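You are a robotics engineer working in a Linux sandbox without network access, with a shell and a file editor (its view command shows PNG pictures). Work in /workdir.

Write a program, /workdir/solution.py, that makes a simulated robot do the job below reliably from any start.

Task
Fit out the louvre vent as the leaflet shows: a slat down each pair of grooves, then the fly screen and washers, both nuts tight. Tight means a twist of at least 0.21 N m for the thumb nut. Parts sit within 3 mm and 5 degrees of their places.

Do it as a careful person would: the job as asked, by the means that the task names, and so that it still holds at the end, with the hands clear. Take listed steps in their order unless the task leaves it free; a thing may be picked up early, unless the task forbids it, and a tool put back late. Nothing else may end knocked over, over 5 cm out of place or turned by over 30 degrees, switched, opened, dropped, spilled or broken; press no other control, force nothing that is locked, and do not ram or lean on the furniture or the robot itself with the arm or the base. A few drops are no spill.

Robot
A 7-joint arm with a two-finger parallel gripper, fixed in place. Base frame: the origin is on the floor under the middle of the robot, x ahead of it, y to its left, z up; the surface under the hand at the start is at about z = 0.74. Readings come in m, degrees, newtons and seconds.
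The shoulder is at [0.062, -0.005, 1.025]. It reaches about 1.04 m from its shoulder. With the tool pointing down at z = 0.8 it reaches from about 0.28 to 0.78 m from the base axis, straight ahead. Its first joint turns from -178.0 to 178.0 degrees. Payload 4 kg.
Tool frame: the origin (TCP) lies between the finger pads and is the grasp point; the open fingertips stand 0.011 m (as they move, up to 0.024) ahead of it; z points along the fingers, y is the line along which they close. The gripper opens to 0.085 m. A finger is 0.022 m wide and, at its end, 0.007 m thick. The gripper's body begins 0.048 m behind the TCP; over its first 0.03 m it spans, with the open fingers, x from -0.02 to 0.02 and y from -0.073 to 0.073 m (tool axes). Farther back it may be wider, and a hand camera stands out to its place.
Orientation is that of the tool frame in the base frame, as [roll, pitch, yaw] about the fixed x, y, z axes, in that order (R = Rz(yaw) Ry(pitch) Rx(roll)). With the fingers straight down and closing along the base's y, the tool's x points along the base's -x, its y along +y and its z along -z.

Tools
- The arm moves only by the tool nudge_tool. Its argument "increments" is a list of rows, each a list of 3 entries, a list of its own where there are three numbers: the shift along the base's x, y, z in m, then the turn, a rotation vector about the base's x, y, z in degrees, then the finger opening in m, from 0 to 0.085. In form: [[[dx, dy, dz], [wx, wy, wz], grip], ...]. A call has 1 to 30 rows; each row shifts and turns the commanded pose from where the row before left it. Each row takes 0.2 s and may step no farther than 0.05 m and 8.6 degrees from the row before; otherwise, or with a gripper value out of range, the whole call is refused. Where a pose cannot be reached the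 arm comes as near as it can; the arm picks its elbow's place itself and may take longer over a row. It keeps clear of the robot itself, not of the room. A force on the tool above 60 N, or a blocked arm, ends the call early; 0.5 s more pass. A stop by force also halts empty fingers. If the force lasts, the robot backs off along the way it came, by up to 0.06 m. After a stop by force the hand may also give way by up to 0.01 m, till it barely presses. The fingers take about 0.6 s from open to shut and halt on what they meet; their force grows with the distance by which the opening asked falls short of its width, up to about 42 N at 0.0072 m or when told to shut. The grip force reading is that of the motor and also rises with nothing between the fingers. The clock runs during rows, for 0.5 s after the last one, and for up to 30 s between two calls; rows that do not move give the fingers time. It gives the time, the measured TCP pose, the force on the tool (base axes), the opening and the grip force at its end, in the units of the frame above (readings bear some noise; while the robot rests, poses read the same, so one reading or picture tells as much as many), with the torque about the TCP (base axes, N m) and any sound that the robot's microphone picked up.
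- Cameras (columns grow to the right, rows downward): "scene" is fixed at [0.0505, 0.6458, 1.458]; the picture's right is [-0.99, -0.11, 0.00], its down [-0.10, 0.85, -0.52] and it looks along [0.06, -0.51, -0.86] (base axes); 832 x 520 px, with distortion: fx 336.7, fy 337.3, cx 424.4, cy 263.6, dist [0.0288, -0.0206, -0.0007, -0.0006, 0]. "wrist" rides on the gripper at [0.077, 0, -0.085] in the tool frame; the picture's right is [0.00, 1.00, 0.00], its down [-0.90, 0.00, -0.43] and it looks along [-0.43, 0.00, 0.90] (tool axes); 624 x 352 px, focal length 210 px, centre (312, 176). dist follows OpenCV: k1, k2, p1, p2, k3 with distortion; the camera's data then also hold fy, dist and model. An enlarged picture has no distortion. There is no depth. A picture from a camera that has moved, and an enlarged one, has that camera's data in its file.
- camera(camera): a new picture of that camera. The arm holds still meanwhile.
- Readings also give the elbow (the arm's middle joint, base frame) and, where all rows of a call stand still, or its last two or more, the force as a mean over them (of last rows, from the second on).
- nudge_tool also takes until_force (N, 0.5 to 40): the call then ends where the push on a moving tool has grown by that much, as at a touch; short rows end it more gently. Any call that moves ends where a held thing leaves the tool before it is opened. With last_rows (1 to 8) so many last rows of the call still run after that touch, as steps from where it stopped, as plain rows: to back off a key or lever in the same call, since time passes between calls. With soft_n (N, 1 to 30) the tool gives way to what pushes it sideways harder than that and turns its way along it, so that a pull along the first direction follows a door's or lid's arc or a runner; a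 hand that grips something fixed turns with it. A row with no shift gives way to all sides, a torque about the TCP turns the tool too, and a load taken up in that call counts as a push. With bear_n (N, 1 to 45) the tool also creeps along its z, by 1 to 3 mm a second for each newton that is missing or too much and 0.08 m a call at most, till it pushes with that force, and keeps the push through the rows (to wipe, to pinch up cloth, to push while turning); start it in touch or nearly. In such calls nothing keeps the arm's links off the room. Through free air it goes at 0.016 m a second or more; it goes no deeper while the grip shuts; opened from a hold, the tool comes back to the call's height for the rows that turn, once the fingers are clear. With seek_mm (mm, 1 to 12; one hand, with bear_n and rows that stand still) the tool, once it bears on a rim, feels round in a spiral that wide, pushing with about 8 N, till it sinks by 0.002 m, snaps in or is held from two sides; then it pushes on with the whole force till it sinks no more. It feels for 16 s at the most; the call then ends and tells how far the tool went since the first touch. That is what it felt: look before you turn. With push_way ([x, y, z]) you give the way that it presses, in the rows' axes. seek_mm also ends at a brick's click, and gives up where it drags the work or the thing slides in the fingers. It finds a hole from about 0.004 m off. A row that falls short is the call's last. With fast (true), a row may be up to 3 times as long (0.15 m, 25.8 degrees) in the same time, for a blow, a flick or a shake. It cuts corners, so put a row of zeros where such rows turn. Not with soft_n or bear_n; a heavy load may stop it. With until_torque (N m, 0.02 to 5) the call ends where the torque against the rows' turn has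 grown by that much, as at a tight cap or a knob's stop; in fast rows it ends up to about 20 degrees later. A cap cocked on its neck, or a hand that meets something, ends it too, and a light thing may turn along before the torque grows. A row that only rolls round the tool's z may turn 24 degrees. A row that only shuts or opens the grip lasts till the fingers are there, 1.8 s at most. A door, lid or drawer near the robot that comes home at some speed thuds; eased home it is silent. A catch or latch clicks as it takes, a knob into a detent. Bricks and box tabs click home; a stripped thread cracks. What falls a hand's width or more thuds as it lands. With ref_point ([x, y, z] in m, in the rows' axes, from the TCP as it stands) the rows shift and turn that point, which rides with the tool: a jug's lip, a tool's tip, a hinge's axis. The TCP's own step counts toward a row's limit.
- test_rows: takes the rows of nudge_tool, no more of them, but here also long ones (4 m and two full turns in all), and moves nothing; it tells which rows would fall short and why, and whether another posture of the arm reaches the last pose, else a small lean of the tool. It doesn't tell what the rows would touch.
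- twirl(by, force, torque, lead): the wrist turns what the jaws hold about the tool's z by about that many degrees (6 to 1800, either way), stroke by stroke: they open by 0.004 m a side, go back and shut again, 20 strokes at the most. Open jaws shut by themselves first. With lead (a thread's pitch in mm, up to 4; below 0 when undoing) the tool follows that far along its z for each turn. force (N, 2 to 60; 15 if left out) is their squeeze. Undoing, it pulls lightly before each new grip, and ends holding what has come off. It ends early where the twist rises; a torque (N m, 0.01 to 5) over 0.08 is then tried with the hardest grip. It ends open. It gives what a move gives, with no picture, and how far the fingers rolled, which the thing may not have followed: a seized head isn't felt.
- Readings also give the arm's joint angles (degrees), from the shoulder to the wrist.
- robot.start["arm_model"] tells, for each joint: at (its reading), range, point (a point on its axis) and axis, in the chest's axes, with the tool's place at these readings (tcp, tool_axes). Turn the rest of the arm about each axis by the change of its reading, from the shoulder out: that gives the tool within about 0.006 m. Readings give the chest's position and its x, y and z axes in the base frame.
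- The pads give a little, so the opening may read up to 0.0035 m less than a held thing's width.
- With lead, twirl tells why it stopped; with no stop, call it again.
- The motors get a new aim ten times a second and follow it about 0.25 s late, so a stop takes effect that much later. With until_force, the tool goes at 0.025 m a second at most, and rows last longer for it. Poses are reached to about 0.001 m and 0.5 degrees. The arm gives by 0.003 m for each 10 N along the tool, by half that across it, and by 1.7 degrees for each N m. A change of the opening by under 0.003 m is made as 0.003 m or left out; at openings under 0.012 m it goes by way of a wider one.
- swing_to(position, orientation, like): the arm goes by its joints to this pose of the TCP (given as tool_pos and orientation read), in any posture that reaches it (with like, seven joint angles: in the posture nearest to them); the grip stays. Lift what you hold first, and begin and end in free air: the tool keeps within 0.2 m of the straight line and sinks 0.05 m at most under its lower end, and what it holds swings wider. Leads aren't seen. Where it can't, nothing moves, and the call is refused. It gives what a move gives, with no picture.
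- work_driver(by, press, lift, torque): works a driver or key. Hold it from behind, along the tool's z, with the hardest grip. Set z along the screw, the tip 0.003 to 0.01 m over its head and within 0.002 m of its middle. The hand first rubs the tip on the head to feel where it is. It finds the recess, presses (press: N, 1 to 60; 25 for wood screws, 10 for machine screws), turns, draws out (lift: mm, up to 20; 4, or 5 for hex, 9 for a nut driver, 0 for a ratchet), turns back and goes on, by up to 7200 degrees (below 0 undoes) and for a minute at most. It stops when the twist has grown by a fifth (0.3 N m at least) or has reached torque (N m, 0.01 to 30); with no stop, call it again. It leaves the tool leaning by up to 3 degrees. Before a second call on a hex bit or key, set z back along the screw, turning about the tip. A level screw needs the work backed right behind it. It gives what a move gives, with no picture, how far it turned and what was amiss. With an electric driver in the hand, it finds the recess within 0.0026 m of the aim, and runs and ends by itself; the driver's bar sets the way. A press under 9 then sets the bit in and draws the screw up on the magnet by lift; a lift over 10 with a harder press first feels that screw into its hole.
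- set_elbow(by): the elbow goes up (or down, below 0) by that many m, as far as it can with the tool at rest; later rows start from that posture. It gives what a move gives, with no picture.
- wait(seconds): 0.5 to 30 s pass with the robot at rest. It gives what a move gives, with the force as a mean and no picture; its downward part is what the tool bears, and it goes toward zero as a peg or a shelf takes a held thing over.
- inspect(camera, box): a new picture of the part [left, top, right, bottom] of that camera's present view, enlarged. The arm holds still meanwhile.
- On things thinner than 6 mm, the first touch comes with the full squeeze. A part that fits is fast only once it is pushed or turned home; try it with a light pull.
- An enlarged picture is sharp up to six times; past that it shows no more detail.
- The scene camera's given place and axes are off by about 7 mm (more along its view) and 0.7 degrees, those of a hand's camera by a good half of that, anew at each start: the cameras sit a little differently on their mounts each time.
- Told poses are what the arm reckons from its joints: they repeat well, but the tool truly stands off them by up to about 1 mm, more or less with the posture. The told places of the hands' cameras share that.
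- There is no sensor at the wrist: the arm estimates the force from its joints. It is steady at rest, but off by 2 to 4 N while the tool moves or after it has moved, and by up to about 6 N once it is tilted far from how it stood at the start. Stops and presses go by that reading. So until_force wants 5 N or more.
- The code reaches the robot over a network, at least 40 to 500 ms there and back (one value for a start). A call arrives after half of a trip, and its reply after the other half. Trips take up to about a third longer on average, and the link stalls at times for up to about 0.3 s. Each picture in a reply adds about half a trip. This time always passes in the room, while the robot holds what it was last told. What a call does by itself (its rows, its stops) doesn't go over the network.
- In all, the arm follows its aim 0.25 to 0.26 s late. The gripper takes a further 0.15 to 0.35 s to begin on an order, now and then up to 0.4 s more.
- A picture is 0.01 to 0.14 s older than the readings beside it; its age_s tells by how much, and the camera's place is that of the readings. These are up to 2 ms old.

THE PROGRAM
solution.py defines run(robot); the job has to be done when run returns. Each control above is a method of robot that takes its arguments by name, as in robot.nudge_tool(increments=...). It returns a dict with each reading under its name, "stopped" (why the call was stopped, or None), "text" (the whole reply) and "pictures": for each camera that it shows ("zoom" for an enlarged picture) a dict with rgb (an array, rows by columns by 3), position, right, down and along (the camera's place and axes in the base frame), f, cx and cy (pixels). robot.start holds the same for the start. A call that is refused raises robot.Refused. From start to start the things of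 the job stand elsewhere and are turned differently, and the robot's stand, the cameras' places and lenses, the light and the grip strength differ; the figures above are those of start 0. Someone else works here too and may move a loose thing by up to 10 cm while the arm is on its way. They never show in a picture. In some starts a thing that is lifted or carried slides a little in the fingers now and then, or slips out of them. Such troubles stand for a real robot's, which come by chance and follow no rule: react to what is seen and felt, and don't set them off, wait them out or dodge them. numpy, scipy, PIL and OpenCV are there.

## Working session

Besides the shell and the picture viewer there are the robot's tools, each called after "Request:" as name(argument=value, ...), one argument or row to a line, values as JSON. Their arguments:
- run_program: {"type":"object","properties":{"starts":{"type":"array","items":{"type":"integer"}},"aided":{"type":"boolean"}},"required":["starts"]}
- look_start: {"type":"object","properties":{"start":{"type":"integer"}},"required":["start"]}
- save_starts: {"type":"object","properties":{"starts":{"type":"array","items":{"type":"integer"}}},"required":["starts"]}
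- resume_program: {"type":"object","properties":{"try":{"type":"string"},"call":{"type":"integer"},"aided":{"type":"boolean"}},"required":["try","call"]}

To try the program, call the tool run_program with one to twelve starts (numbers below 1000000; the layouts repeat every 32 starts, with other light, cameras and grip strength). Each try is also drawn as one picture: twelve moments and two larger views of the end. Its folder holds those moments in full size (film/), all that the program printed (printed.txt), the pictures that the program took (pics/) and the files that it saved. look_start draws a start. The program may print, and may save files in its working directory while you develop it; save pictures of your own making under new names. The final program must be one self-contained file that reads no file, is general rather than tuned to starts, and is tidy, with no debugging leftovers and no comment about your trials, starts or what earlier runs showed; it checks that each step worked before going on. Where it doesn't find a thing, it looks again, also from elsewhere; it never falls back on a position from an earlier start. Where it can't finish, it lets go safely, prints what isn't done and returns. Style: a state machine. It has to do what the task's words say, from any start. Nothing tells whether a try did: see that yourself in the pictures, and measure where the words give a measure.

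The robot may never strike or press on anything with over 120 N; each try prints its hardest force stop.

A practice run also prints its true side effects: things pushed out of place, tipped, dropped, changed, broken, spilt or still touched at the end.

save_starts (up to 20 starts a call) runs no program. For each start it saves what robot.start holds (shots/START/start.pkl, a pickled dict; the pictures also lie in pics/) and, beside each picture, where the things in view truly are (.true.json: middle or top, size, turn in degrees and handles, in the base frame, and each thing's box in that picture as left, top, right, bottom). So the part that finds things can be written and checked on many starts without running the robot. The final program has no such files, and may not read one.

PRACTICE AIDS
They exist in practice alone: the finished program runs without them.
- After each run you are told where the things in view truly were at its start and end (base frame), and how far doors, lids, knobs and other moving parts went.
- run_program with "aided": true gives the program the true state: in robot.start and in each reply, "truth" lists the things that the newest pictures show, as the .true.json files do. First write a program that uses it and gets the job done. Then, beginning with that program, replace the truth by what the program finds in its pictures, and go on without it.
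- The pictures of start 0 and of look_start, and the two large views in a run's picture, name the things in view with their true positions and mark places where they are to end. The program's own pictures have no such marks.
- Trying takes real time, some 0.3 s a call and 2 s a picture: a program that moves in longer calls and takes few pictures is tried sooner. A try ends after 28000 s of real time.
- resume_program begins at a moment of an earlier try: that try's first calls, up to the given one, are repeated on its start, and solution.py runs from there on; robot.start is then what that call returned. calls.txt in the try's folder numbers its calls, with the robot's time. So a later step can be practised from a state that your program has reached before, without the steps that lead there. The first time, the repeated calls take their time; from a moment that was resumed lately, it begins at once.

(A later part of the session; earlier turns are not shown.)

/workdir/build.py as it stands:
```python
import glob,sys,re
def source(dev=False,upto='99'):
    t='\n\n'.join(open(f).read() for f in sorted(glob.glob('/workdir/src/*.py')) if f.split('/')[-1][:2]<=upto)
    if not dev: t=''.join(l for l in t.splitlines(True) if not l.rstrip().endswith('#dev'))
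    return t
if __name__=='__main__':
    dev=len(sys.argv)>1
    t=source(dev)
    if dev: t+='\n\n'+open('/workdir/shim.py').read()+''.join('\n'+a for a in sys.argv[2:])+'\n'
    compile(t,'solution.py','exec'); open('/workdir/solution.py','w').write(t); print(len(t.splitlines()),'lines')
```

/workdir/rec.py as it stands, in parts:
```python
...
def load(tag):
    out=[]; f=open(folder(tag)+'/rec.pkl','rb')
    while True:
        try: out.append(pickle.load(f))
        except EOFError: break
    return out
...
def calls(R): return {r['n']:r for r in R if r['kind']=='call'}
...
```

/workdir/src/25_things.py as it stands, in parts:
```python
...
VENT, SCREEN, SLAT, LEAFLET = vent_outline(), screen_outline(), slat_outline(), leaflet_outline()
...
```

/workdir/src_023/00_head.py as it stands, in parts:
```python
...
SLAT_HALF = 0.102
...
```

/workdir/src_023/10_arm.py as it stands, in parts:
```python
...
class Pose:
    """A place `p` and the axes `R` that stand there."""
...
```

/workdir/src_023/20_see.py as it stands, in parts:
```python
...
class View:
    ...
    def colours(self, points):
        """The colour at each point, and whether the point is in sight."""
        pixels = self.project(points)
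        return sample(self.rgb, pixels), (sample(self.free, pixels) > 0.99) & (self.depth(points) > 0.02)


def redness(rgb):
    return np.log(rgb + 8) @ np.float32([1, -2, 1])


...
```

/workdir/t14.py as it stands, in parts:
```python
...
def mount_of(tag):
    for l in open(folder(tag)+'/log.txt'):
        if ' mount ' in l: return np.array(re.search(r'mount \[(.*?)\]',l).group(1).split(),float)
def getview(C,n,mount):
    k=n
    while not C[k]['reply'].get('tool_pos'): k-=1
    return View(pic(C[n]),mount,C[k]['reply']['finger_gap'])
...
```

```bash
cd /workdir; cat held.py; python held.py 023_start43 100 127; python held.py 023_start43 160 266; grep -a "squared" runs/023_start43/log.txt
```

```text
import sys
from rec import *
def held(tag,a,b,name='louvre slat'):
    R=load(tag); C=calls(R); pose=None
    for n in range(0,b+1):
        if n not in C: continue
        r=C[n]['reply']
        if r.get('tool_pos'): pose=Pose(r['tool_pos'],turn('xyz',r['orientation'])); last=r
        if n<a: continue
        T=[t for t in r.get('truth',[]) if t['name']==name]
        s=''
        if T:
            t=min(T,key=lambda t:np.linalg.norm(np.array(t['centre'])-pose.p))
            s='%s in tool %s yaw %s tilt %s z %s'%(t['centre'],np.round(pose.into(t['centre'])*1e3,1),t.get('yaw'),t.get('tilt'),t.get('foot_top_z'))
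        kw=C[n]['kw']; inc=kw.get('increments')
        d=np.round(np.sum([i[0] for i in inc],0)*1e3,1) if inc else ''
        print(n,C[n]['name'][:6],d,s,*((r['contact_force'],r['finger_gap'],r['grip_force']) if r.get('tool_pos') else ()),'STOP' if r.get('stopped') else '')
if __name__=='__main__': held(sys.argv[1],int(sys.argv[2]),int(sys.argv[3]),*sys.argv[4:])
100 nudge_ [ 0.  -0.1  0.4] [0.344, 0.438, 0.775] in tool [-10.4  -0.5  29.3] yaw -86.0 tilt 0 z [0.748, 0.802] [-1.2, -0.4, 0.7] 0.022 0.0 
101 nudge_ [ 0.1 -0.1  0.4] [0.344, 0.438, 0.775] in tool [-10.7  -0.5  30.5] yaw -86.0 tilt 0 z [0.748, 0.802] [-0.2, -0.6, -0.2] 0.022 0.1 
102 nudge_ [ 0.2 -0.1 -0.4] [0.344, 0.438, 0.775] in tool [-9.6 -1.6 29.5] yaw -86.0 tilt 0 z [0.748, 0.802] [-0.2, -0.8, -0.8] 0.022 0.0 
103 nudge_ [-0.4  0.2  0.4] [0.344, 0.438, 0.775] in tool [-10.5  -0.9  30.2] yaw -86.0 tilt 0 z [0.748, 0.802] [0.1, -1.3, -0.2] 0.022 0.2 
104 camera  [0.344, 0.438, 0.775] in tool [-10.5  -0.9  30.2] yaw -86.0 tilt 0 z [0.748, 0.802] 
105 inspec  [0.344, 0.438, 0.775] in tool [-10.5  -0.9  30.2] yaw -86.0 tilt 0 z [0.748, 0.802] 
106 nudge_ [0. 0. 0.] [0.344, 0.438, 0.775] in tool [-10.7  -0.4  30. ] yaw -86.0 tilt 0 z [0.748, 0.802] [-0.5, -1.1, 0.3] 0.0059 19.3 
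107 wait  [0.344, 0.438, 0.775] in tool [-10.7  -0.4  30. ] yaw -86.0 tilt 0 z [0.748, 0.802] [-0.7, -1.1, 0.3] 0.0059 19.1 
108 inspec  [0.344, 0.438, 0.775] in tool [-10.7  -0.4  30. ] yaw -86.0 tilt 0 z [0.748, 0.802] 
109 nudge_ [ 0.1  0.  80. ] [0.344, 0.437, 0.855] in tool [-11.2  -1.   29.8] yaw -86.0 tilt 0 z [0.828, 0.882] [-0.9, 0.1, -0.9] 0.0059 18.9 
110 swing_  [0.305, 0.281, 0.923] in tool [-12.4  -0.1  33.5] yaw -21.0 tilt 13 z [0.894, 0.951] [0.9, 2.0, -0.8] 0.0059 18.8 
111 swing_  [0.355, 0.153, 0.93] in tool [-12.3   0.2  33.6] yaw 84.0 tilt 34 z [0.904, 0.955] [0.0, -1.2, -1.0] 0.0059 19.2 
112 swing_  [0.361, 0.149, 0.86] in tool [-12.7   0.5  33.8] yaw 89.0 tilt 35 z [0.835, 0.885] [1.1, -2.1, -1.3] 0.0059 19.1 
113 camera  [0.361, 0.149, 0.86] in tool [-12.7   0.5  33.8] yaw 89.0 tilt 35 z [0.835, 0.885] 
114 inspec  [0.361, 0.149, 0.86] in tool [-12.7   0.5  33.8] yaw 89.0 tilt 35 z [0.835, 0.886] 
115 swing_  [0.35, 0.149, 0.862] in tool [-12.6   0.3  33.9] yaw 90.0 tilt 29 z [0.835, 0.889] [-0.7, -0.6, -1.4] 0.0059 19.8 
116 swing_  [0.326, 0.15, 0.867] in tool [-13.2   0.6  33.3] yaw 90.0 tilt 16 z [0.838, 0.895] [1.0, 0.3, -1.1] 0.0059 19.1 
117 swing_  [0.314, 0.15, 0.87] in tool [-13.4   0.   33.9] yaw 90.0 tilt 10 z [0.842, 0.899] [-0.5, -0.5, -2.8] 0.0059 19.5 
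118 nudge_ [ -0.2   0.4 -47.4] [0.313, 0.15, 0.823] in tool [-12.5   0.6  33.6] yaw 90.0 tilt 10 z [0.795, 0.851] [0.2, -0.6, -1.3] 0.0059 18.9 
119 nudge_ [0. 0. 0.] [0.314, 0.151, 0.822] in tool [-13.3  -0.4  33.4] yaw 90.0 tilt 10 z [0.795, 0.849] [-0.4, -1.7, 14.9] 0.0059 18.7 
120 inspec  [0.314, 0.151, 0.822] in tool [-13.3  -0.4  33.4] yaw 90.0 tilt 10 z [0.795, 0.849] 
121 inspec  [0.314, 0.151, 0.822] in tool [-13.3  -0.4  33.4] yaw 90.0 tilt 10 z [0.795, 0.849] 
122 nudge_ [ 0.  0. 50.] [0.313, 0.15, 0.866] in tool [-12.8   0.3  33.3] yaw 90.0 tilt 10 z [0.838, 0.893] [0.7, -0.4, -2.2] 0.0059 19.2 
123 swing_  [0.338, 0.149, 0.863] in tool [-13.1   0.2  33.7] yaw 90.0 tilt 22 z [0.837, 0.889] [-0.4, -0.8, -0.8] 0.0059 19.5 
124 swing_  [0.348, 0.149, 0.862] in tool [-13.    0.8  33. ] yaw 90.0 tilt 28 z [0.837, 0.887] [-0.1, -2.0, -2.0] 0.0059 18.8 
125 swing_  [0.36, 0.149, 0.862] in tool [-13.2   0.6  33.1] yaw 90.0 tilt 35 z [0.837, 0.886] [-0.3, -1.6, -0.8] 0.0059 19.1 
126 camera  [0.36, 0.149, 0.861] in tool [-13.5   1.2  33.8] yaw 90.0 tilt 35 z [0.837, 0.886] 
127 inspec  [0.36, 0.149, 0.861] in tool [-13.5   1.2  33.8] yaw 90.0 tilt 35 z [0.837, 0.886] 
160 nudge_ [  3.6 -57.8 -20.5] [0.39, 0.441, 0.775] in tool [-21.9   0.1  57.4] yaw -86.0 tilt 0 z [0.748, 0.802] [0.7, -1.1, 0.7] 0.022 0.1 
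161 nudge_ [  0.5  -0.5 -29.7] [0.39, 0.441, 0.775] in tool [-9.7 -0.7 29.7] yaw -86.0 tilt 0 z [0.748, 0.802] [0.4, 0.0, 0.5] 0.022 0.0 
162 nudge_ [-0.1  0.4  0.3] [0.39, 0.441, 0.775] in tool [-10.6  -1.1  29.9] yaw -86.0 tilt 0 z [0.748, 0.802] [0.8, -0.2, 0.0] 0.022 0.1 
163 nudge_ [-0.3 -0.   0. ] [0.39, 0.441, 0.775] in tool [-10.9  -1.   29.9] yaw -86.0 tilt 0 z [0.748, 0.802] [-0.5, 0.5, -0.5] 0.022 0.1 
164 camera  [0.39, 0.441, 0.775] in tool [-10.9  -1.   29.9] yaw -86.0 tilt 0 z [0.748, 0.802] 
165 inspec  [0.39, 0.441, 0.775] in tool [-10.9  -1.   29.9] yaw -86.0 tilt 0 z [0.748, 0.802] 
166 nudge_ [0. 0. 0.] [0.39, 0.441, 0.775] in tool [-10.9  -0.8  29.9] yaw -86.0 tilt 0 z [0.748, 0.802] [-1.0, 0.2, -0.7] 0.0059 19.5 
167 wait  [0.39, 0.441, 0.775] in tool [-10.9  -0.8  29.9] yaw -86.0 tilt 0 z [0.748, 0.802] [-1.1, 0.4, -0.7] 0.0059 19.4 
168 inspec  [0.39, 0.441, 0.775] in tool [-10.9  -0.8  29.9] yaw -86.0 tilt 0 z [0.748, 0.802] 
169 nudge_ [-0.3 -0.  80. ] [0.391, 0.441, 0.855] in tool [-10.6  -0.   30.3] yaw -86.0 tilt 0 z [0.828, 0.882] [0.0, 0.0, -1.5] 0.0059 18.4 
170 swing_  [0.381, 0.324, 0.878] in tool [-13.3   0.5  39. ] yaw -21.0 tilt 13 z [0.847, 0.909] [0.1, 2.1, -2.9] 0.0059 19.8 
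171 swing_  [0.398, 0.175, 0.879] in tool [-16.1   1.   43.4] yaw 68.0 tilt 31 z [0.849, 0.91] [0.9, -0.5, -1.2] 0.0059 19.3 
172 swing_  [0.4, 0.149, 0.852] in tool [-15.9   0.5  42.8] yaw 88.0 tilt 35 z [0.822, 0.881] [0.2, -0.5, -2.2] 0.0059 18.8 
173 camera  [0.4, 0.149, 0.852] in tool [-15.9   0.5  42.8] yaw 88.0 tilt 35 z [0.822, 0.881] 
174 inspec  [0.4, 0.149, 0.852] in tool [-15.9   0.5  42.8] yaw 88.0 tilt 35 z [0.822, 0.881] 
175 swing_  [0.379, 0.149, 0.853] in tool [-16.1   0.9  42.6] yaw 88.0 tilt 29 z [0.822, 0.884] [-0.4, -0.6, -2.0] 0.0059 19.5 
176 swing_  [0.337, 0.149, 0.857] in tool [-16.3   0.   42.7] yaw 89.0 tilt 16 z [0.824, 0.89] [0.2, -1.3, -2.0] 0.0059 18.9 
177 swing_  [0.315, 0.149, 0.86] in tool [-16.1   0.5  43.3] yaw 89.0 tilt 10 z [0.827, 0.894] [0.7, 0.5, -2.0] 0.0059 19.3 
178 nudge_ [ -0.4   1.  -47.4] [0.315, 0.152, 0.822] in tool [-17.3   0.2  42.1] yaw 90.0 tilt 10 z [0.795, 0.849] [1.2, 0.5, 1.8] 0.0059 19.2 STOP
179 nudge_ [0. 0. 0.] [0.315, 0.152, 0.822] in tool [-17.1   0.3  41.9] yaw 90.0 tilt 10 z [0.795, 0.849] [0.0, -0.9, 13.9] 0.0059 19.3 
180 inspec  [0.315, 0.152, 0.822] in tool [-17.1   0.3  41.9] yaw 90.0 tilt 10 z [0.795, 0.849] 
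181 inspec  [0.315, 0.152, 0.822] in tool [-17.1   0.3  41.9] yaw 90.0 tilt 10 z [0.795, 0.849] 
182 nudge_ [ 0.  0. 50.] [0.316, 0.151, 0.867] in tool [-17.1  -0.2  42.1] yaw 90.0 tilt 10 z [0.84, 0.894] [0.4, -1.0, -2.2] 0.0059 18.9 
183 swing_  [0.355, 0.152, 0.863] in tool [-17.4   0.5  42.4] yaw 90.0 tilt 22 z [0.837, 0.89] [-0.8, -1.3, -1.8] 0.0059 19.1 
184 swing_  [0.375, 0.152, 0.862] in tool [-16.8   0.5  42.7] yaw 90.0 tilt 29 z [0.837, 0.888] [-0.1, -0.8, -1.6] 0.0059 18.8 
185 swing_  [0.394, 0.153, 0.861] in tool [-17.3   0.4  42.7] yaw 90.0 tilt 35 z [0.837, 0.886] [-0.4, -1.7, -1.5] 0.0059 19.3 
186 camera  [0.394, 0.153, 0.861] in tool [-17.3   0.4  42.7] yaw 90.0 tilt 35 z [0.837, 0.886] 
187 inspec  [0.394, 0.153, 0.861] in tool [-17.3   0.4  42.7] yaw 90.0 tilt 35 z [0.837, 0.886] 
188 swing_  [0.374, 0.153, 0.863] in tool [-17.2   0.7  42. ] yaw 90.0 tilt 29 z [0.838, 0.889] [0.1, -1.4, -1.2] 0.0059 18.8 
189 swing_  [0.313, 0.152, 0.872] in tool [-16.6   0.6  42.1] yaw 90.0 tilt 10 z [0.844, 0.9] [0.5, -1.2, -2.7] 0.0059 19.2 
190 nudge_ [ -0.5   0.3 -47.2] [0.313, 0.153, 0.825] in tool [-17.2  -0.   41.5] yaw 90.0 tilt 10 z [0.798, 0.852] [0.9, -0.2, -0.4] 0.0059 19.2 
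191 nudge_ [0. 0. 0.] [0.313, 0.153, 0.822] in tool [-17.   -0.1  42.1] yaw 90.0 tilt 11 z [0.795, 0.849] [0.9, -2.0, 16.0] 0.0059 19.4 
192 inspec  [0.313, 0.153, 0.822] in tool [-17.   -0.1  42.1] yaw 90.0 tilt 11 z [0.795, 0.849] 
193 inspec  [0.313, 0.153, 0.822] in tool [-17.   -0.1  42.1] yaw 90.0 tilt 11 z [0.795, 0.849] 
194 nudge_ [ 0.  0. 50.] [0.312, 0.153, 0.866] in tool [-17.    0.7  41.8] yaw 90.0 tilt 10 z [0.839, 0.893] [1.6, -0.3, -2.7] 0.0059 19.5 
195 swing_  [0.354, 0.153, 0.863] in tool [-17.5  -0.3  41.8] yaw 90.0 tilt 23 z [0.836, 0.889] [-0.4, -0.3, -2.6] 0.0059 19.3 
196 swing_  [0.374, 0.153, 0.862] in tool [-16.6   0.5  42. ] yaw 90.0 tilt 29 z [0.837, 0.887] [0.5, -1.1, -1.5] 0.0059 19.3 
197 swing_  [0.394, 0.153, 0.862] in tool [-16.6  -0.   42.4] yaw 90.0 tilt 35 z [0.838, 0.886] [-0.6, -2.1, -1.8] 0.0059 18.9 
198 camera  [0.394, 0.153, 0.862] in tool [-16.6  -0.   42.4] yaw 90.0 tilt 35 z [0.838, 0.886] 
199 inspec  [0.394, 0.153, 0.862] in tool [-16.6  -0.   42.4] yaw 90.0 tilt 35 z [0.838, 0.886] 
200 swing_  [0.375, 0.153, 0.864] in tool [-16.5  -0.4  42. ] yaw 90.0 tilt 29 z [0.838, 0.889] [-0.3, 0.2, -2.4] 0.0059 18.7 
201 swing_  [0.313, 0.153, 0.872] in tool [-16.4   0.2  42.2] yaw 90.0 tilt 11 z [0.845, 0.899] [1.1, -0.5, -2.5] 0.0059 19.0 
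202 nudge_ [ -0.    0.3 -47.1] [0.313, 0.154, 0.825] in tool [-17.    0.3  41.8] yaw 90.0 tilt 10 z [0.798, 0.852] [-0.3, -0.5, -0.8] 0.0059 19.0 
203 nudge_ [0. 0. 0.] [0.313, 0.154, 0.822] in tool [-16.5  -0.2  42.1] yaw 90.0 tilt 10 z [0.795, 0.849] [0.2, -2.8, 12.8] 0.0059 19.7 
204 inspec  [0.313, 0.154, 0.822] in tool [-16.5  -0.2  42.1] yaw 90.0 tilt 10 z [0.795, 0.849] 
205 inspec  [0.313, 0.154, 0.822] in tool [-16.5  -0.2  42.1] yaw 90.0 tilt 10 z [0.795, 0.849] 
206 nudge_ [ 0.  0. 50.] [0.313, 0.154, 0.866] in tool [-17.3   0.   42.1] yaw 90.0 tilt 10 z [0.839, 0.894] [1.2, -1.2, -1.2] 0.0059 19.2 
207 swing_  [0.354, 0.153, 0.863] in tool [-16.5   0.3  42.2] yaw 90.0 tilt 22 z [0.837, 0.889] [0.5, -1.3, -1.9] 0.0059 19.7 
208 swing_  [0.374, 0.154, 0.862] in tool [-16.8   0.5  41.6] yaw 90.0 tilt 29 z [0.837, 0.887] [0.0, -0.5, -1.8] 0.0059 18.3 
209 swing_  [0.394, 0.154, 0.862] in tool [-16.8  -0.2  42.1] yaw 90.0 tilt 35 z [0.837, 0.886] [-0.1, -1.0, -1.2] 0.0059 19.4 
210 camera  [0.394, 0.154, 0.862] in tool [-16.8  -0.2  42.1] yaw 90.0 tilt 35 z [0.837, 0.886] 
211 inspec  [0.394, 0.154, 0.862] in tool [-16.8  -0.2  42.1] yaw 90.0 tilt 35 z [0.837, 0.886] 
212 swing_  [0.374, 0.154, 0.864] in tool [-16.6   0.1  41.9] yaw 90.0 tilt 29 z [0.838, 0.89] [0.1, -0.7, -1.8] 0.0059 19.3 
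213 swing_  [0.313, 0.154, 0.872] in tool [-16.9   0.5  41.7] yaw 90.0 tilt 10 z [0.845, 0.899] [0.7, -1.2, -1.5] 0.0059 19.0 
214 nudge_ [ -0.4   0.9 -46.8] [0.312, 0.155, 0.825] in tool [-17.1   0.4  42.2] yaw 90.0 tilt 10 z [0.798, 0.852] [1.4, 0.5, -0.7] 0.0059 19.3 
215 nudge_ [0. 0. 0.] [0.313, 0.155, 0.822] in tool [-16.7  -0.2  42. ] yaw 90.0 tilt 10 z [0.795, 0.849] [-0.9, -2.2, 14.6] 0.0059 19.1 
216 inspec  [0.313, 0.155, 0.822] in tool [-16.7  -0.2  42. ] yaw 90.0 tilt 10 z [0.795, 0.849] 
217 inspec  [0.313, 0.155, 0.822] in tool [-16.7  -0.2  42. ] yaw 90.0 tilt 10 z [0.795, 0.849] 
218 nudge_ [ 0.  0. 50.] [0.313, 0.155, 0.866] in tool [-16.8   0.4  42. ] yaw 90.0 tilt 11 z [0.839, 0.893] [0.0, -1.7, -2.3] 0.0059 18.8 
219 swing_  [0.354, 0.155, 0.863] in tool [-17.    0.4  41.9] yaw 90.0 tilt 23 z [0.837, 0.89] [-0.7, -0.9, -2.4] 0.0059 19.3 
220 swing_  [0.374, 0.155, 0.862] in tool [-16.7   0.7  42.2] yaw 90.0 tilt 29 z [0.837, 0.888] [0.6, -1.1, -1.1] 0.0059 19.0 
221 swing_  [0.393, 0.155, 0.861] in tool [-16.7   0.8  42.2] yaw 90.0 tilt 35 z [0.837, 0.886] [-0.1, -1.2, -1.7] 0.0059 19.7 
222 camera  [0.393, 0.155, 0.861] in tool [-16.7   0.8  42.2] yaw 90.0 tilt 35 z [0.837, 0.886] 
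223 inspec  [0.393, 0.155, 0.861] in tool [-16.7   0.8  42.2] yaw 90.0 tilt 35 z [0.837, 0.886] 
224 swing_  [0.374, 0.155, 0.863] in tool [-17.3   0.2  41.6] yaw 90.0 tilt 29 z [0.837, 0.889] [0.7, -2.2, -1.3] 0.0059 19.4 
225 swing_  [0.314, 0.155, 0.872] in tool [-17.2  -0.   41.4] yaw 90.0 tilt 10 z [0.844, 0.899] [0.6, -0.7, -0.6] 0.0059 19.1 
226 nudge_ [ -0.8   0.9 -46.7] [0.312, 0.156, 0.825] in tool [-17.4  -0.   41.9] yaw 90.0 tilt 10 z [0.798, 0.853] [0.9, 0.6, -2.2] 0.0059 19.6 
227 nudge_ [0. 0. 0.] [0.312, 0.157, 0.822] in tool [-16.8   0.4  41.7] yaw 90.0 tilt 11 z [0.795, 0.849] [-0.4, -0.4, 14.9] 0.0059 19.4 
228 inspec  [0.312, 0.157, 0.822] in tool [-16.8   0.4  41.7] yaw 90.0 tilt 11 z [0.795, 0.849] 
229 inspec  [0.312, 0.157, 0.822] in tool [-16.8   0.4  41.7] yaw 90.0 tilt 11 z [0.795, 0.849] 
230 nudge_ [ 0.  0. 50.] [0.312, 0.156, 0.867] in tool [-16.5   0.   41.5] yaw 90.0 tilt 10 z [0.839, 0.894] [0.8, -0.8, -2.4] 0.0059 19.1 
231 swing_  [0.354, 0.156, 0.864] in tool [-16.8   0.1  41.5] yaw 90.0 tilt 23 z [0.837, 0.89] [1.0, -1.4, -2.0] 0.0059 19.2 
232 swing_  [0.374, 0.157, 0.862] in tool [-17.3   0.1  41.6] yaw 90.0 tilt 29 z [0.837, 0.887] [-0.4, -0.7, -2.0] 0.0059 19.0 
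233 swing_  [0.393, 0.156, 0.862] in tool [-17.    0.6  41.3] yaw 90.0 tilt 35 z [0.837, 0.886] [-0.6, -1.5, -0.9] 0.0059 19.1 
234 camera  [0.393, 0.156, 0.862] in tool [-17.    0.6  41.3] yaw 90.0 tilt 35 z [0.838, 0.886] 
235 inspec  [0.394, 0.156, 0.862] in tool [-17.2  -0.2  41.8] yaw 90.0 tilt 35 z [0.838, 0.886] 
236 nudge_ [-17.2   0.1  24.6] [0.377, 0.156, 0.887] in tool [-16.8  -0.4  42. ] yaw 90.0 tilt 35 z [0.863, 0.911] [-0.1, -1.9, -3.1] 0.0059 19.2 
237 nudge_ [0. 0. 0.] [0.377, 0.156, 0.886] in tool [-17.3   0.1  42.4] yaw 90.0 tilt 35 z [0.862, 0.911] [-0.1, -2.0, -3.1] 0.0059 19.5 
238 swing_  [0.365, 0.137, 0.938] in tool [-16.1   0.3  42.9] yaw -25.0 tilt 20 z [0.906, 0.971] [0.6, 0.9, -2.6] 0.0059 19.3 
239 swing_  [0.371, 0.147, 0.969] in tool [-18.    0.3  47.7] yaw -102.0 tilt 10 z [0.933, 1.006] [1.1, -0.5, -1.1] 0.0059 19.2 
240 swing_  [0.379, 0.149, 0.988] in tool [-17.3   0.8  47.6] yaw -141.0 tilt 8 z [0.949, 1.027] [-0.3, 0.0, -1.7] 0.0059 18.8 
241 swing_  [0.384, 0.149, 1.007] in tool [-18.1   0.6  47.1] yaw -180.0 tilt 8 z [0.966, 1.047] [0.6, -0.8, -0.6] 0.0059 19.5 
242 camera  [0.384, 0.149, 1.007] in tool [-18.1   0.6  47.1] yaw -180.0 tilt 8 z [0.966, 1.047] 
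243 camera  [0.384, 0.149, 1.007] in tool [-18.1   0.6  47.1] yaw -180.0 tilt 8 z [0.966, 1.047] 
244 swing_  [0.381, 0.149, 0.984] in tool [-17.7  -0.1  48. ] yaw -141.0 tilt 8 z [0.946, 1.023] [-0.2, -0.5, -0.7] 0.0059 19.0 
245 swing_  [0.377, 0.147, 0.962] in tool [-17.7   0.8  47.7] yaw -102.0 tilt 10 z [0.926, 0.998] [0.6, 0.0, -1.7] 0.0059 19.3 
246 swing_  [0.374, 0.136, 0.919] in tool [-17.1   1.1  47.8] yaw -25.0 tilt 19 z [0.888, 0.951] [-0.1, 0.9, -1.8] 0.0059 19.7 
247 swing_  [0.395, 0.147, 0.867] in tool [-18.2   1.3  46.8] yaw 71.0 tilt 32 z [0.842, 0.892] [1.6, -2.0, -0.5] 0.0059 19.0 
248 swing_  [0.396, 0.155, 0.857] in tool [-18.2   1.1  47.4] yaw 90.0 tilt 34 z [0.832, 0.883] [-0.1, -1.2, -1.8] 0.0059 19.8 
249 camera  [0.396, 0.155, 0.857] in tool [-18.2   1.1  47.4] yaw 90.0 tilt 34 z [0.831, 0.883] 
250 inspec  [0.396, 0.155, 0.857] in tool [-18.2   1.1  47.4] yaw 89.0 tilt 34 z [0.831, 0.883] 
251 swing_  [0.377, 0.154, 0.858] in tool [-18.2   0.8  47.6] yaw 90.0 tilt 27 z [0.831, 0.885] [-1.0, -2.5, -2.1] 0.0059 19.3 
252 swing_  [0.314, 0.155, 0.866] in tool [-18.3   1.   47.5] yaw 90.0 tilt 9 z [0.837, 0.895] [1.1, -0.5, -2.1] 0.0059 19.0 
253 nudge_ [ -0.7   0.7 -46.6] [0.313, 0.157, 0.822] in tool [-18.8   0.7  47.1] yaw 90.0 tilt 9 z [0.795, 0.849] [0.5, 0.1, 2.4] 0.0059 19.2 
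254 nudge_ [0. 0. 0.] [0.313, 0.157, 0.822] in tool [-18.4   0.4  47. ] yaw 90.0 tilt 10 z [0.795, 0.849] [-1.1, -1.9, 16.4] 0.0059 19.3 
255 inspec  [0.313, 0.157, 0.822] in tool [-18.4   0.4  47. ] yaw 90.0 tilt 10 z [0.795, 0.849] 
256 inspec  [0.313, 0.157, 0.822] in tool [-18.4   0.4  47. ] yaw 90.0 tilt 10 z [0.795, 0.849] 
257 nudge_ [ 0.  0. 50.] [0.313, 0.156, 0.866] in tool [-18.1   0.   47.5] yaw 90.0 tilt 10 z [0.839, 0.894] [0.8, 0.1, -2.5] 0.0059 20.0 
258 swing_  [0.354, 0.157, 0.863] in tool [-18.7   0.4  46.9] yaw 90.0 tilt 22 z [0.837, 0.889] [-0.9, -1.4, -0.3] 0.0059 19.4 
259 swing_  [0.394, 0.157, 0.862] in tool [-18.8   0.1  47.1] yaw 90.0 tilt 34 z [0.838, 0.886] [-0.2, -1.5, -2.1] 0.0059 19.2 
260 camera  [0.394, 0.157, 0.862] in tool [-18.8   0.1  47.1] yaw 90.0 tilt 34 z [0.838, 0.886] 
261 inspec  [0.394, 0.157, 0.862] in tool [-18.8   0.1  47.1] yaw 90.0 tilt 34 z [0.838, 0.886] 
262 swing_  [0.354, 0.156, 0.865] in tool [-18.5   0.7  47.5] yaw 90.0 tilt 22 z [0.839, 0.892] [2.5, -0.6, -2.7] 0.0059 18.7 
263 swing_  [0.314, 0.157, 0.871] in tool [-18.8   0.2  47.1] yaw 90.0 tilt 10 z [0.844, 0.899] [1.4, -0.8, -1.4] 0.0059 18.8 
264 nudge_ [ -0.8   0.3 -46.6] [0.313, 0.157, 0.822] in tool [-19.8   0.3  49.9] yaw 90.0 tilt 1 z [0.795, 0.849] [0.5, -1.3, 0.1] 0.0 15.9 STOP
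265 nudge_ [ 0.  0. 30.] [0.314, 0.157, 0.822] in tool [-30.    4.   77.8] yaw 90.0 tilt 0 z [0.795, 0.849] [0.0, 0.1, -0.6] 0.0 16.5 
266 nudge_ [0. 0. 0.] [0.314, 0.157, 0.822] in tool [-29.9   3.8  77.6] yaw 90.0 tilt 0 z [0.795, 0.849] [0.0, 0.2, -0.5] 0.0 16.3 
121 225s squared [-1.14 0.2335 -0.0426] [-2.44 0.0567 2.86] [-0.0095 -0.0824 -0.0078] [-0.4000 -1.70 14.90]
181 321s squared [1.47 1.93 -0.3405] [-3.00 -0.0878 12.99] [-0.0367 -0.1676 0.0144] [0.0000 -0.9000 13.90]
193 341s squared [0.8312 -0.3953 0.0697] [-2.22 -0.1077 13.22] [-0.0328 -0.1437 0.0170] [0.9000 -2.00 16.00]
205 361s squared [0.6445 -0.3195 0.0564] [-1.41 0.1776 13.59] [-0.0442 -0.2042 0.0483] [0.2000 -2.80 12.80]
217 381s squared [0.2369 -0.3427 0.0604] [-0.6803 -0.1802 13.67] [-0.0201 -0.3766 0.0363] [-0.9000 -2.20 14.60]
229 401s squared [-0.0334 -0.8732 0.1540] [0.2205 -0.1028 14.09] [-0.0008 -0.3069 -0.0053] [-0.4000 -0.4000 14.90]
256 455s squared [0.2106 -0.1917 0.0337] [-0.4547 -0.0509 19.27] [0.0359 -0.3036 0.1009] [-1.10 -1.90 16.40]
```

```bash
cd /workdir; python rec.py 023_start43 168 174 180 181 187 193 199 211 235; grep -a " fit " runs/023_start43/log.txt | awk '$1>=180 && $1<=187' | cut -c1-140
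```

```text
180 321s fit [1.35 -0.11 0.00 0.00 0.00 0.00] sup 0.86 38 doubt [0.10 0.08 0.00 0.00 0.00 0.00] views (180) <genexpr>
181 321s fit [0.12 -0.23 0.00 0.00 0.00 0.00] sup 0.91 20 doubt [0.04 0.05 0.00 0.00 0.00 0.00] views (181) <genexpr>
186 330s fit [-0.07 -0.27 -0.08 0.00 0.00 0.01] sup 1.00 288 doubt [0.10 0.13 0.18 0.00 0.00 0.06] views (186) measure_vent
187 330s fit [-3.48 -0.08 0.00 0.00 0.00 0.00] sup 1.00 20 doubt [0.03 0.04 0.00 0.00 0.00 0.00] views (187) <genexpr>
```

View /workdir/v1.png

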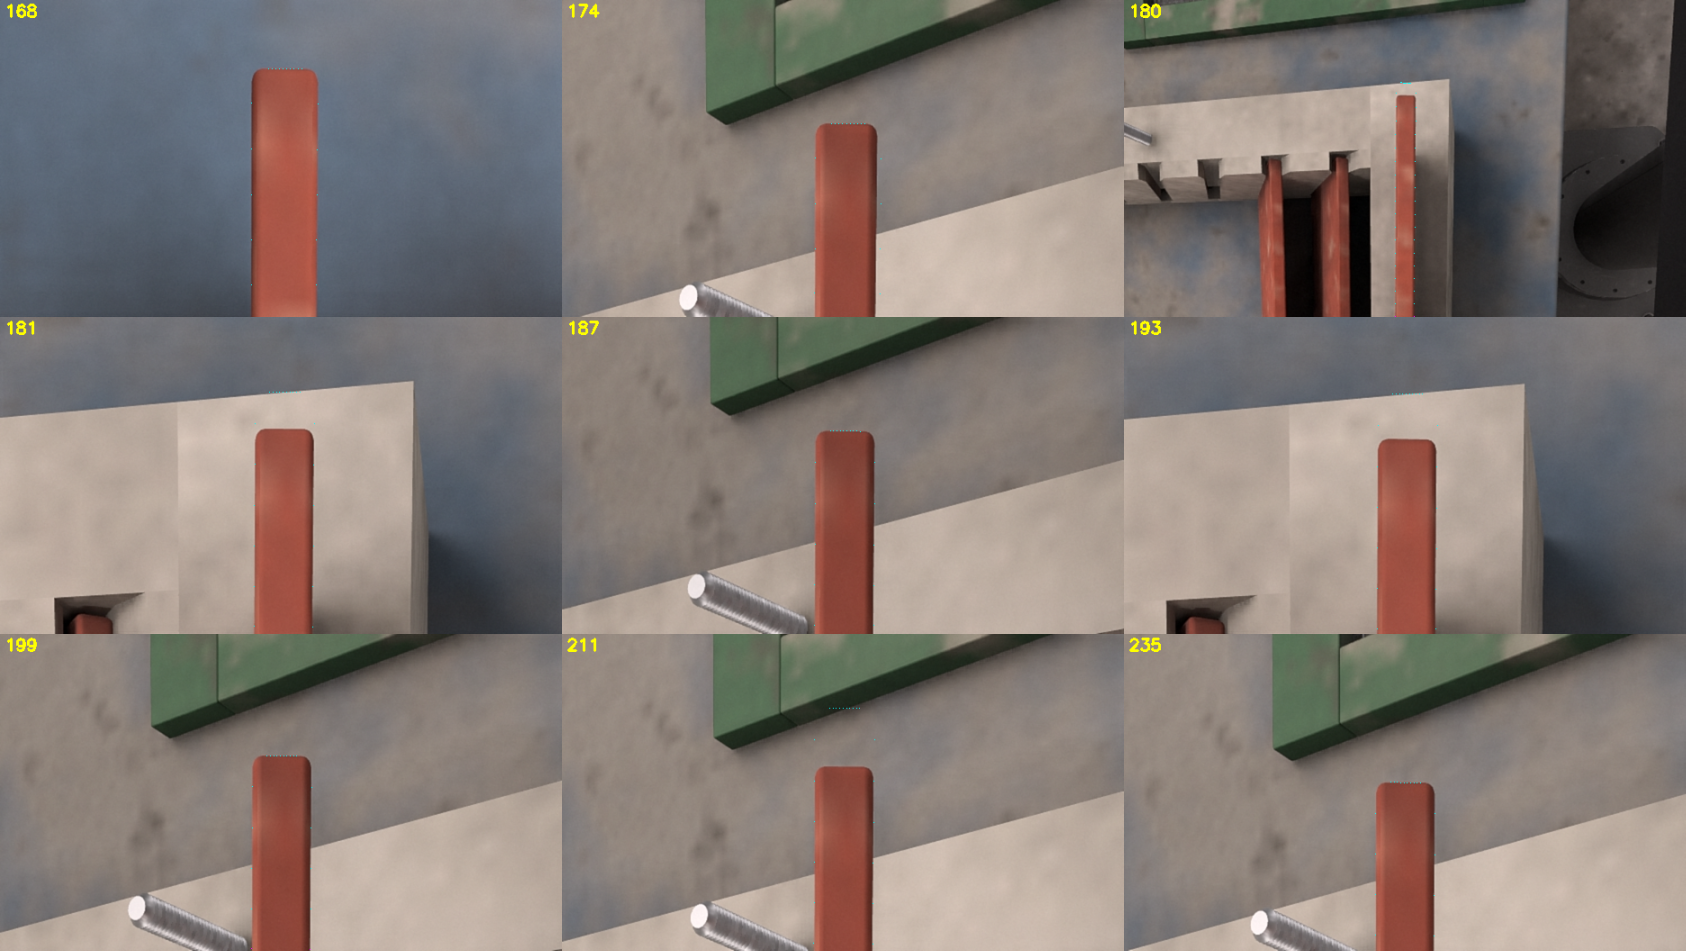

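```bash
cd /workdir; cat > t32.py <<'E'
from t14 import *
import os
out=[]
for d in sorted(glob.glob('runs/023_*')+glob.glob('runs/016_*')+glob.glob('runs/014_*')):
    tag=d.split('/')[1]
    R=load(tag); C=calls(R); m=mount_of(tag)
    last={}
    for r in R:
        if r['kind']=='fit' and r['text'].endswith('<genexpr>') and len(r['outline'][0])==len(SLAT.points) and len(r['views'])==1: last[r['views'][0][0]]=r
    for n,r in last.items():
        v=getview(C,n,m); v.camera=Pose(*r['views'][0][1:3]); p=Pose(*r['pose'])
        xs=np.arange(-0.03,0.03,0.0001)
        P=np.array([[[SLAT_HALF+x,y,0] for x in xs] for y in (-0.001,0,0.001)])
        rgb,seen=v.colours(p.out(P)); red=redness(rgb).mean(0); seen=seen.all(0)
        out.append((tag,n,v.f,red,seen))
pickle.dump(out,open('ends.pkl','wb')); print(len(out))
E
time python t32.py; python - <<'E'
import pickle,numpy as np,cv2
out=pickle.load(open('/workdir/ends.pkl','rb'))
xs=np.arange(-0.03,0.03,0.0001)
ins=np.array([np.percentile(r[s&(xs<-0.0007)],[2,50]) for t,n,f,r,s in out if (s&(xs<-0.001)).any()])
outs=np.array([np.percentile(r[s&(xs>0.0007)],[50,98]) for t,n,f,r,s in out if (s&(xs>0.001)).any()])
print(np.percentile(ins,[0,1,2,5,10,50,100],axis=0).T.round(2)); print(np.percentile(outs,[0,50,90,95,98,99,100],axis=0).T.round(2))
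for thr in (0.12,0.16,0.2,0.25):
    e=np.array([xs[np.argmax(np.cumsum(np.clip(r-thr,-0.1,0.1)*s))] for t,n,f,r,s in out])*1e3
    print(thr,np.percentile(e,[5,50,95]).round(2),[(out[i][0][1:3]+out[i][0][9:],out[i][1],round(e[i],1)) for i in np.flatnonzero(abs(e)>0.8)])
E
```

```text
762
[[-0.34 -0.1  -0.05  0.19  0.23  0.28  0.46]
 [-0.03 -0.03 -0.02  0.35  0.37  0.4   0.52]]
[[-0.56 -0.03  0.03  0.07  0.08  0.09  0.49]
 [-0.46 -0.01  0.04  0.08  0.09  0.1   0.54]]
0.12 [-0.1 -0.   0.2] [('1418', 556, np.float64(-10.4)), ('1418', 570, np.float64(-21.0)), ('1418', 582, np.float64(-23.6)), ('1418', 594, np.float64(-25.0)), ('1418', 606, np.float64(-26.8)), ('1419', 1083, np.float64(-15.3)), ('1419', 1095, np.float64(-16.8)), ('1419', 1105, np.float64(-15.5)), ('1419', 1117, np.float64(-17.3)), ('1419', 1142, np.float64(-16.8)), ('1419', 1154, np.float64(-18.1)), ('1419', 1162, np.float64(-16.9)), ('1419', 1174, np.float64(-18.1)), ('1419', 1184, np.float64(-17.0)), ('1419', 1196, np.float64(-19.2)), ('1419', 1209, np.float64(-17.3)), ('1419', 1221, np.float64(-18.7)), ('1419', 1235, np.float64(-18.0)), ('1419', 1247, np.float64(-19.7)), ('148', 210, np.float64(-6.9)), ('2339', 104, np.float64(0.9)), ('2339', 127, np.float64(0.9)), ('2340', 166, np.float64(28.4)), ('2340', 228, np.float64(28.2)), ('2340', 283, np.float64(28.2)), ('2340', 307, np.float64(3.5)), ('2340', 344, np.float64(28.6)), ('2340', 402, np.float64(28.6)), ('2343', 180, np.float64(-3.5)), ('2343', 181, np.float64(-3.5)), ('2343', 192, np.float64(-4.3)), ('2343', 193, np.float64(-4.3)), ('2343', 204, np.float64(-5.1)), ('2343', 205, np.float64(-5.1)), ('2343', 211, np.float64(-5.5)), ('2343', 216, np.float64(-5.7)), ('2343', 217, np.float64(-5.7)), ('2343', 223, np.float64(-6.2)), ('2343', 228, np.float64(-6.7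)), ('2343', 229, np.float64(-6.8)), ('2343', 255, np.float64(-7.6)), ('2343', 256, np.float64(-7.7))]
0.16 [-0.2 -0.   0.2] [('1418', 556, np.float64(-10.5)), ('1418', 570, np.float64(-21.1)), ('1418', 582, np.float64(-23.7)), ('1418', 594, np.float64(-25.0)), ('1418', 606, np.float64(-26.9)), ('1419', 1083, np.float64(-15.3)), ('1419', 1095, np.float64(-16.9)), ('1419', 1105, np.float64(-15.5)), ('1419', 1117, np.float64(-17.4)), ('1419', 1142, np.float64(-16.9)), ('1419', 1154, np.float64(-18.2)), ('1419', 1162, np.float64(-16.9)), ('1419', 1174, np.float64(-18.1)), ('1419', 1184, np.float64(-17.1)), ('1419', 1196, np.float64(-19.3)), ('1419', 1209, np.float64(-17.3)), ('1419', 1221, np.float64(-18.7)), ('1419', 1235, np.float64(-18.0)), ('1419', 1247, np.float64(-19.7)), ('148', 210, np.float64(-7.0)), ('2340', 166, np.float64(28.3)), ('2340', 228, np.float64(28.1)), ('2340', 283, np.float64(28.1)), ('2340', 344, np.float64(28.6)), ('2340', 402, np.float64(28.5)), ('2343', 180, np.float64(-3.6)), ('2343', 181, np.float64(-3.5)), ('2343', 192, np.float64(-4.4)), ('2343', 193, np.float64(-4.3)), ('2343', 204, np.float64(-5.2)), ('2343', 205, np.float64(-5.2)), ('2343', 211, np.float64(-5.6)), ('2343', 216, np.float64(-5.8)), ('2343', 217, np.float64(-5.8)), ('2343', 223, np.float64(-6.2)), ('2343', 228, np.float64(-6.8)), ('2343', 229, np.float64(-6.8)), ('2343', 255, np.float64(-7.7)), ('2343', 256, np.float64(-7.7))]
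0.2 [-0.2 -0.1  0.1] [('1418', 556, np.float64(-10.6)), ('1418', 570, np.float64(-21.1)), ('1418', 582, np.float64(-23.8)), ('1418', 594, np.float64(-25.0)), ('1418', 606, np.float64(-27.0)), ('1419', 1083, np.float64(-15.4)), ('1419', 1095, np.float64(-16.9)), ('1419', 1105, np.float64(-15.5)), ('1419', 1117, np.float64(-17.4)), ('1419', 1142, np.float64(-16.9)), ('1419', 1154, np.float64(-18.2)), ('1419', 1162, np.float64(-17.0)), ('1419', 1174, np.float64(-18.2)), ('1419', 1184, np.float64(-17.1)), ('1419', 1196, np.float64(-19.3)), ('1419', 1209, np.float64(-17.3)), ('1419', 1221, np.float64(-18.8)), ('1419', 1235, np.float64(-18.1)), ('1419', 1247, np.float64(-19.7)), ('148', 210, np.float64(-7.1)), ('2340', 166, np.float64(28.3)), ('2340', 228, np.float64(28.1)), ('2340', 283, np.float64(28.1)), ('2340', 344, np.float64(28.6)), ('2340', 402, np.float64(28.5)), ('2343', 180, np.float64(-3.7)), ('2343', 181, np.float64(-3.6)), ('2343', 192, np.float64(-4.5)), ('2343', 193, np.float64(-4.4)), ('2343', 204, np.float64(-5.2)), ('2343', 205, np.float64(-5.2)), ('2343', 211, np.float64(-5.6)), ('2343', 216, np.float64(-5.9)), ('2343', 217, np.float64(-5.8)), ('2343', 223, np.float64(-6.3)), ('2343', 228, np.float64(-6.9)), ('2343', 229, np.float64(-6.8)), ('2343', 255, np.float64(-7.8)), ('2343', 256, np.float64(-7.8))]
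0.25 [-0.3 -0.1 -0. ] [('1418', 556, np.float64(-10.7)), ('1418', 570, np.float64(-21.1)), ('1418', 582, np.float64(-23.8)), ('1418', 594, np.float64(-25.1)), ('1418', 606, np.float64(-27.1)), ('1419', 1083, np.float64(-15.4)), ('1419', 1095, np.float64(-16.9)), ('1419', 1105, np.float64(-15.6)), ('1419', 1117, np.float64(-17.5)), ('1419', 1142, np.float64(-16.9)), ('1419', 1154, np.float64(-18.3)), ('1419', 1162, np.float64(-17.0)), ('1419', 1174, np.float64(-18.2)), ('1419', 1184, np.float64(-17.1)), ('1419', 1196, np.float64(-19.3)), ('1419', 1209, np.float64(-17.4)), ('1419', 1221, np.float64(-18.8)), ('1419', 1235, np.float64(-18.1)), ('1419', 1247, np.float64(-19.8)), ('148', 210, np.float64(-7.2)), ('2340', 166, np.float64(28.2)), ('2340', 228, np.float64(28.0)), ('2340', 283, np.float64(28.0)), ('2340', 344, np.float64(28.5)), ('2340', 402, np.float64(28.4)), ('2343', 180, np.float64(-3.8)), ('2343', 181, np.float64(-3.6)), ('2343', 192, np.float64(-4.6)), ('2343', 193, np.float64(-4.4)), ('2343', 204, np.float64(-5.3)), ('2343', 205, np.float64(-5.2)), ('2343', 211, np.float64(-5.6)), ('2343', 216, np.float64(-6.0)), ('2343', 217, np.float64(-5.8)), ('2343', 223, np.float64(-6.3)), ('2343', 228, np.float64(-7.0)), ('2343', 229, np.float64(-6.8)), ('2343', 255, np.float64(-7.9)), ('2343', 256, np.float64(-7.8))]
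real	0m22.098s
user	0m20.108s
sys	0m1.388s
```

```bash
cd /workdir; python rec.py 023_start40 166 228 283 307 344 402; cp v1.png v2.png; python rec.py 023_start39 104 127; python - <<'E'
import cv2,numpy as np
a=cv2.imread('/workdir/v2.png'); b=cv2.imread('/workdir/v1.png'); cv2.imwrite('/workdir/v1.png',cv2.resize(np.vstack([a,b]),None,fx=.6,fy=.6,interpolation=cv2.INTER_AREA))
E
```

```text
(no output)
```

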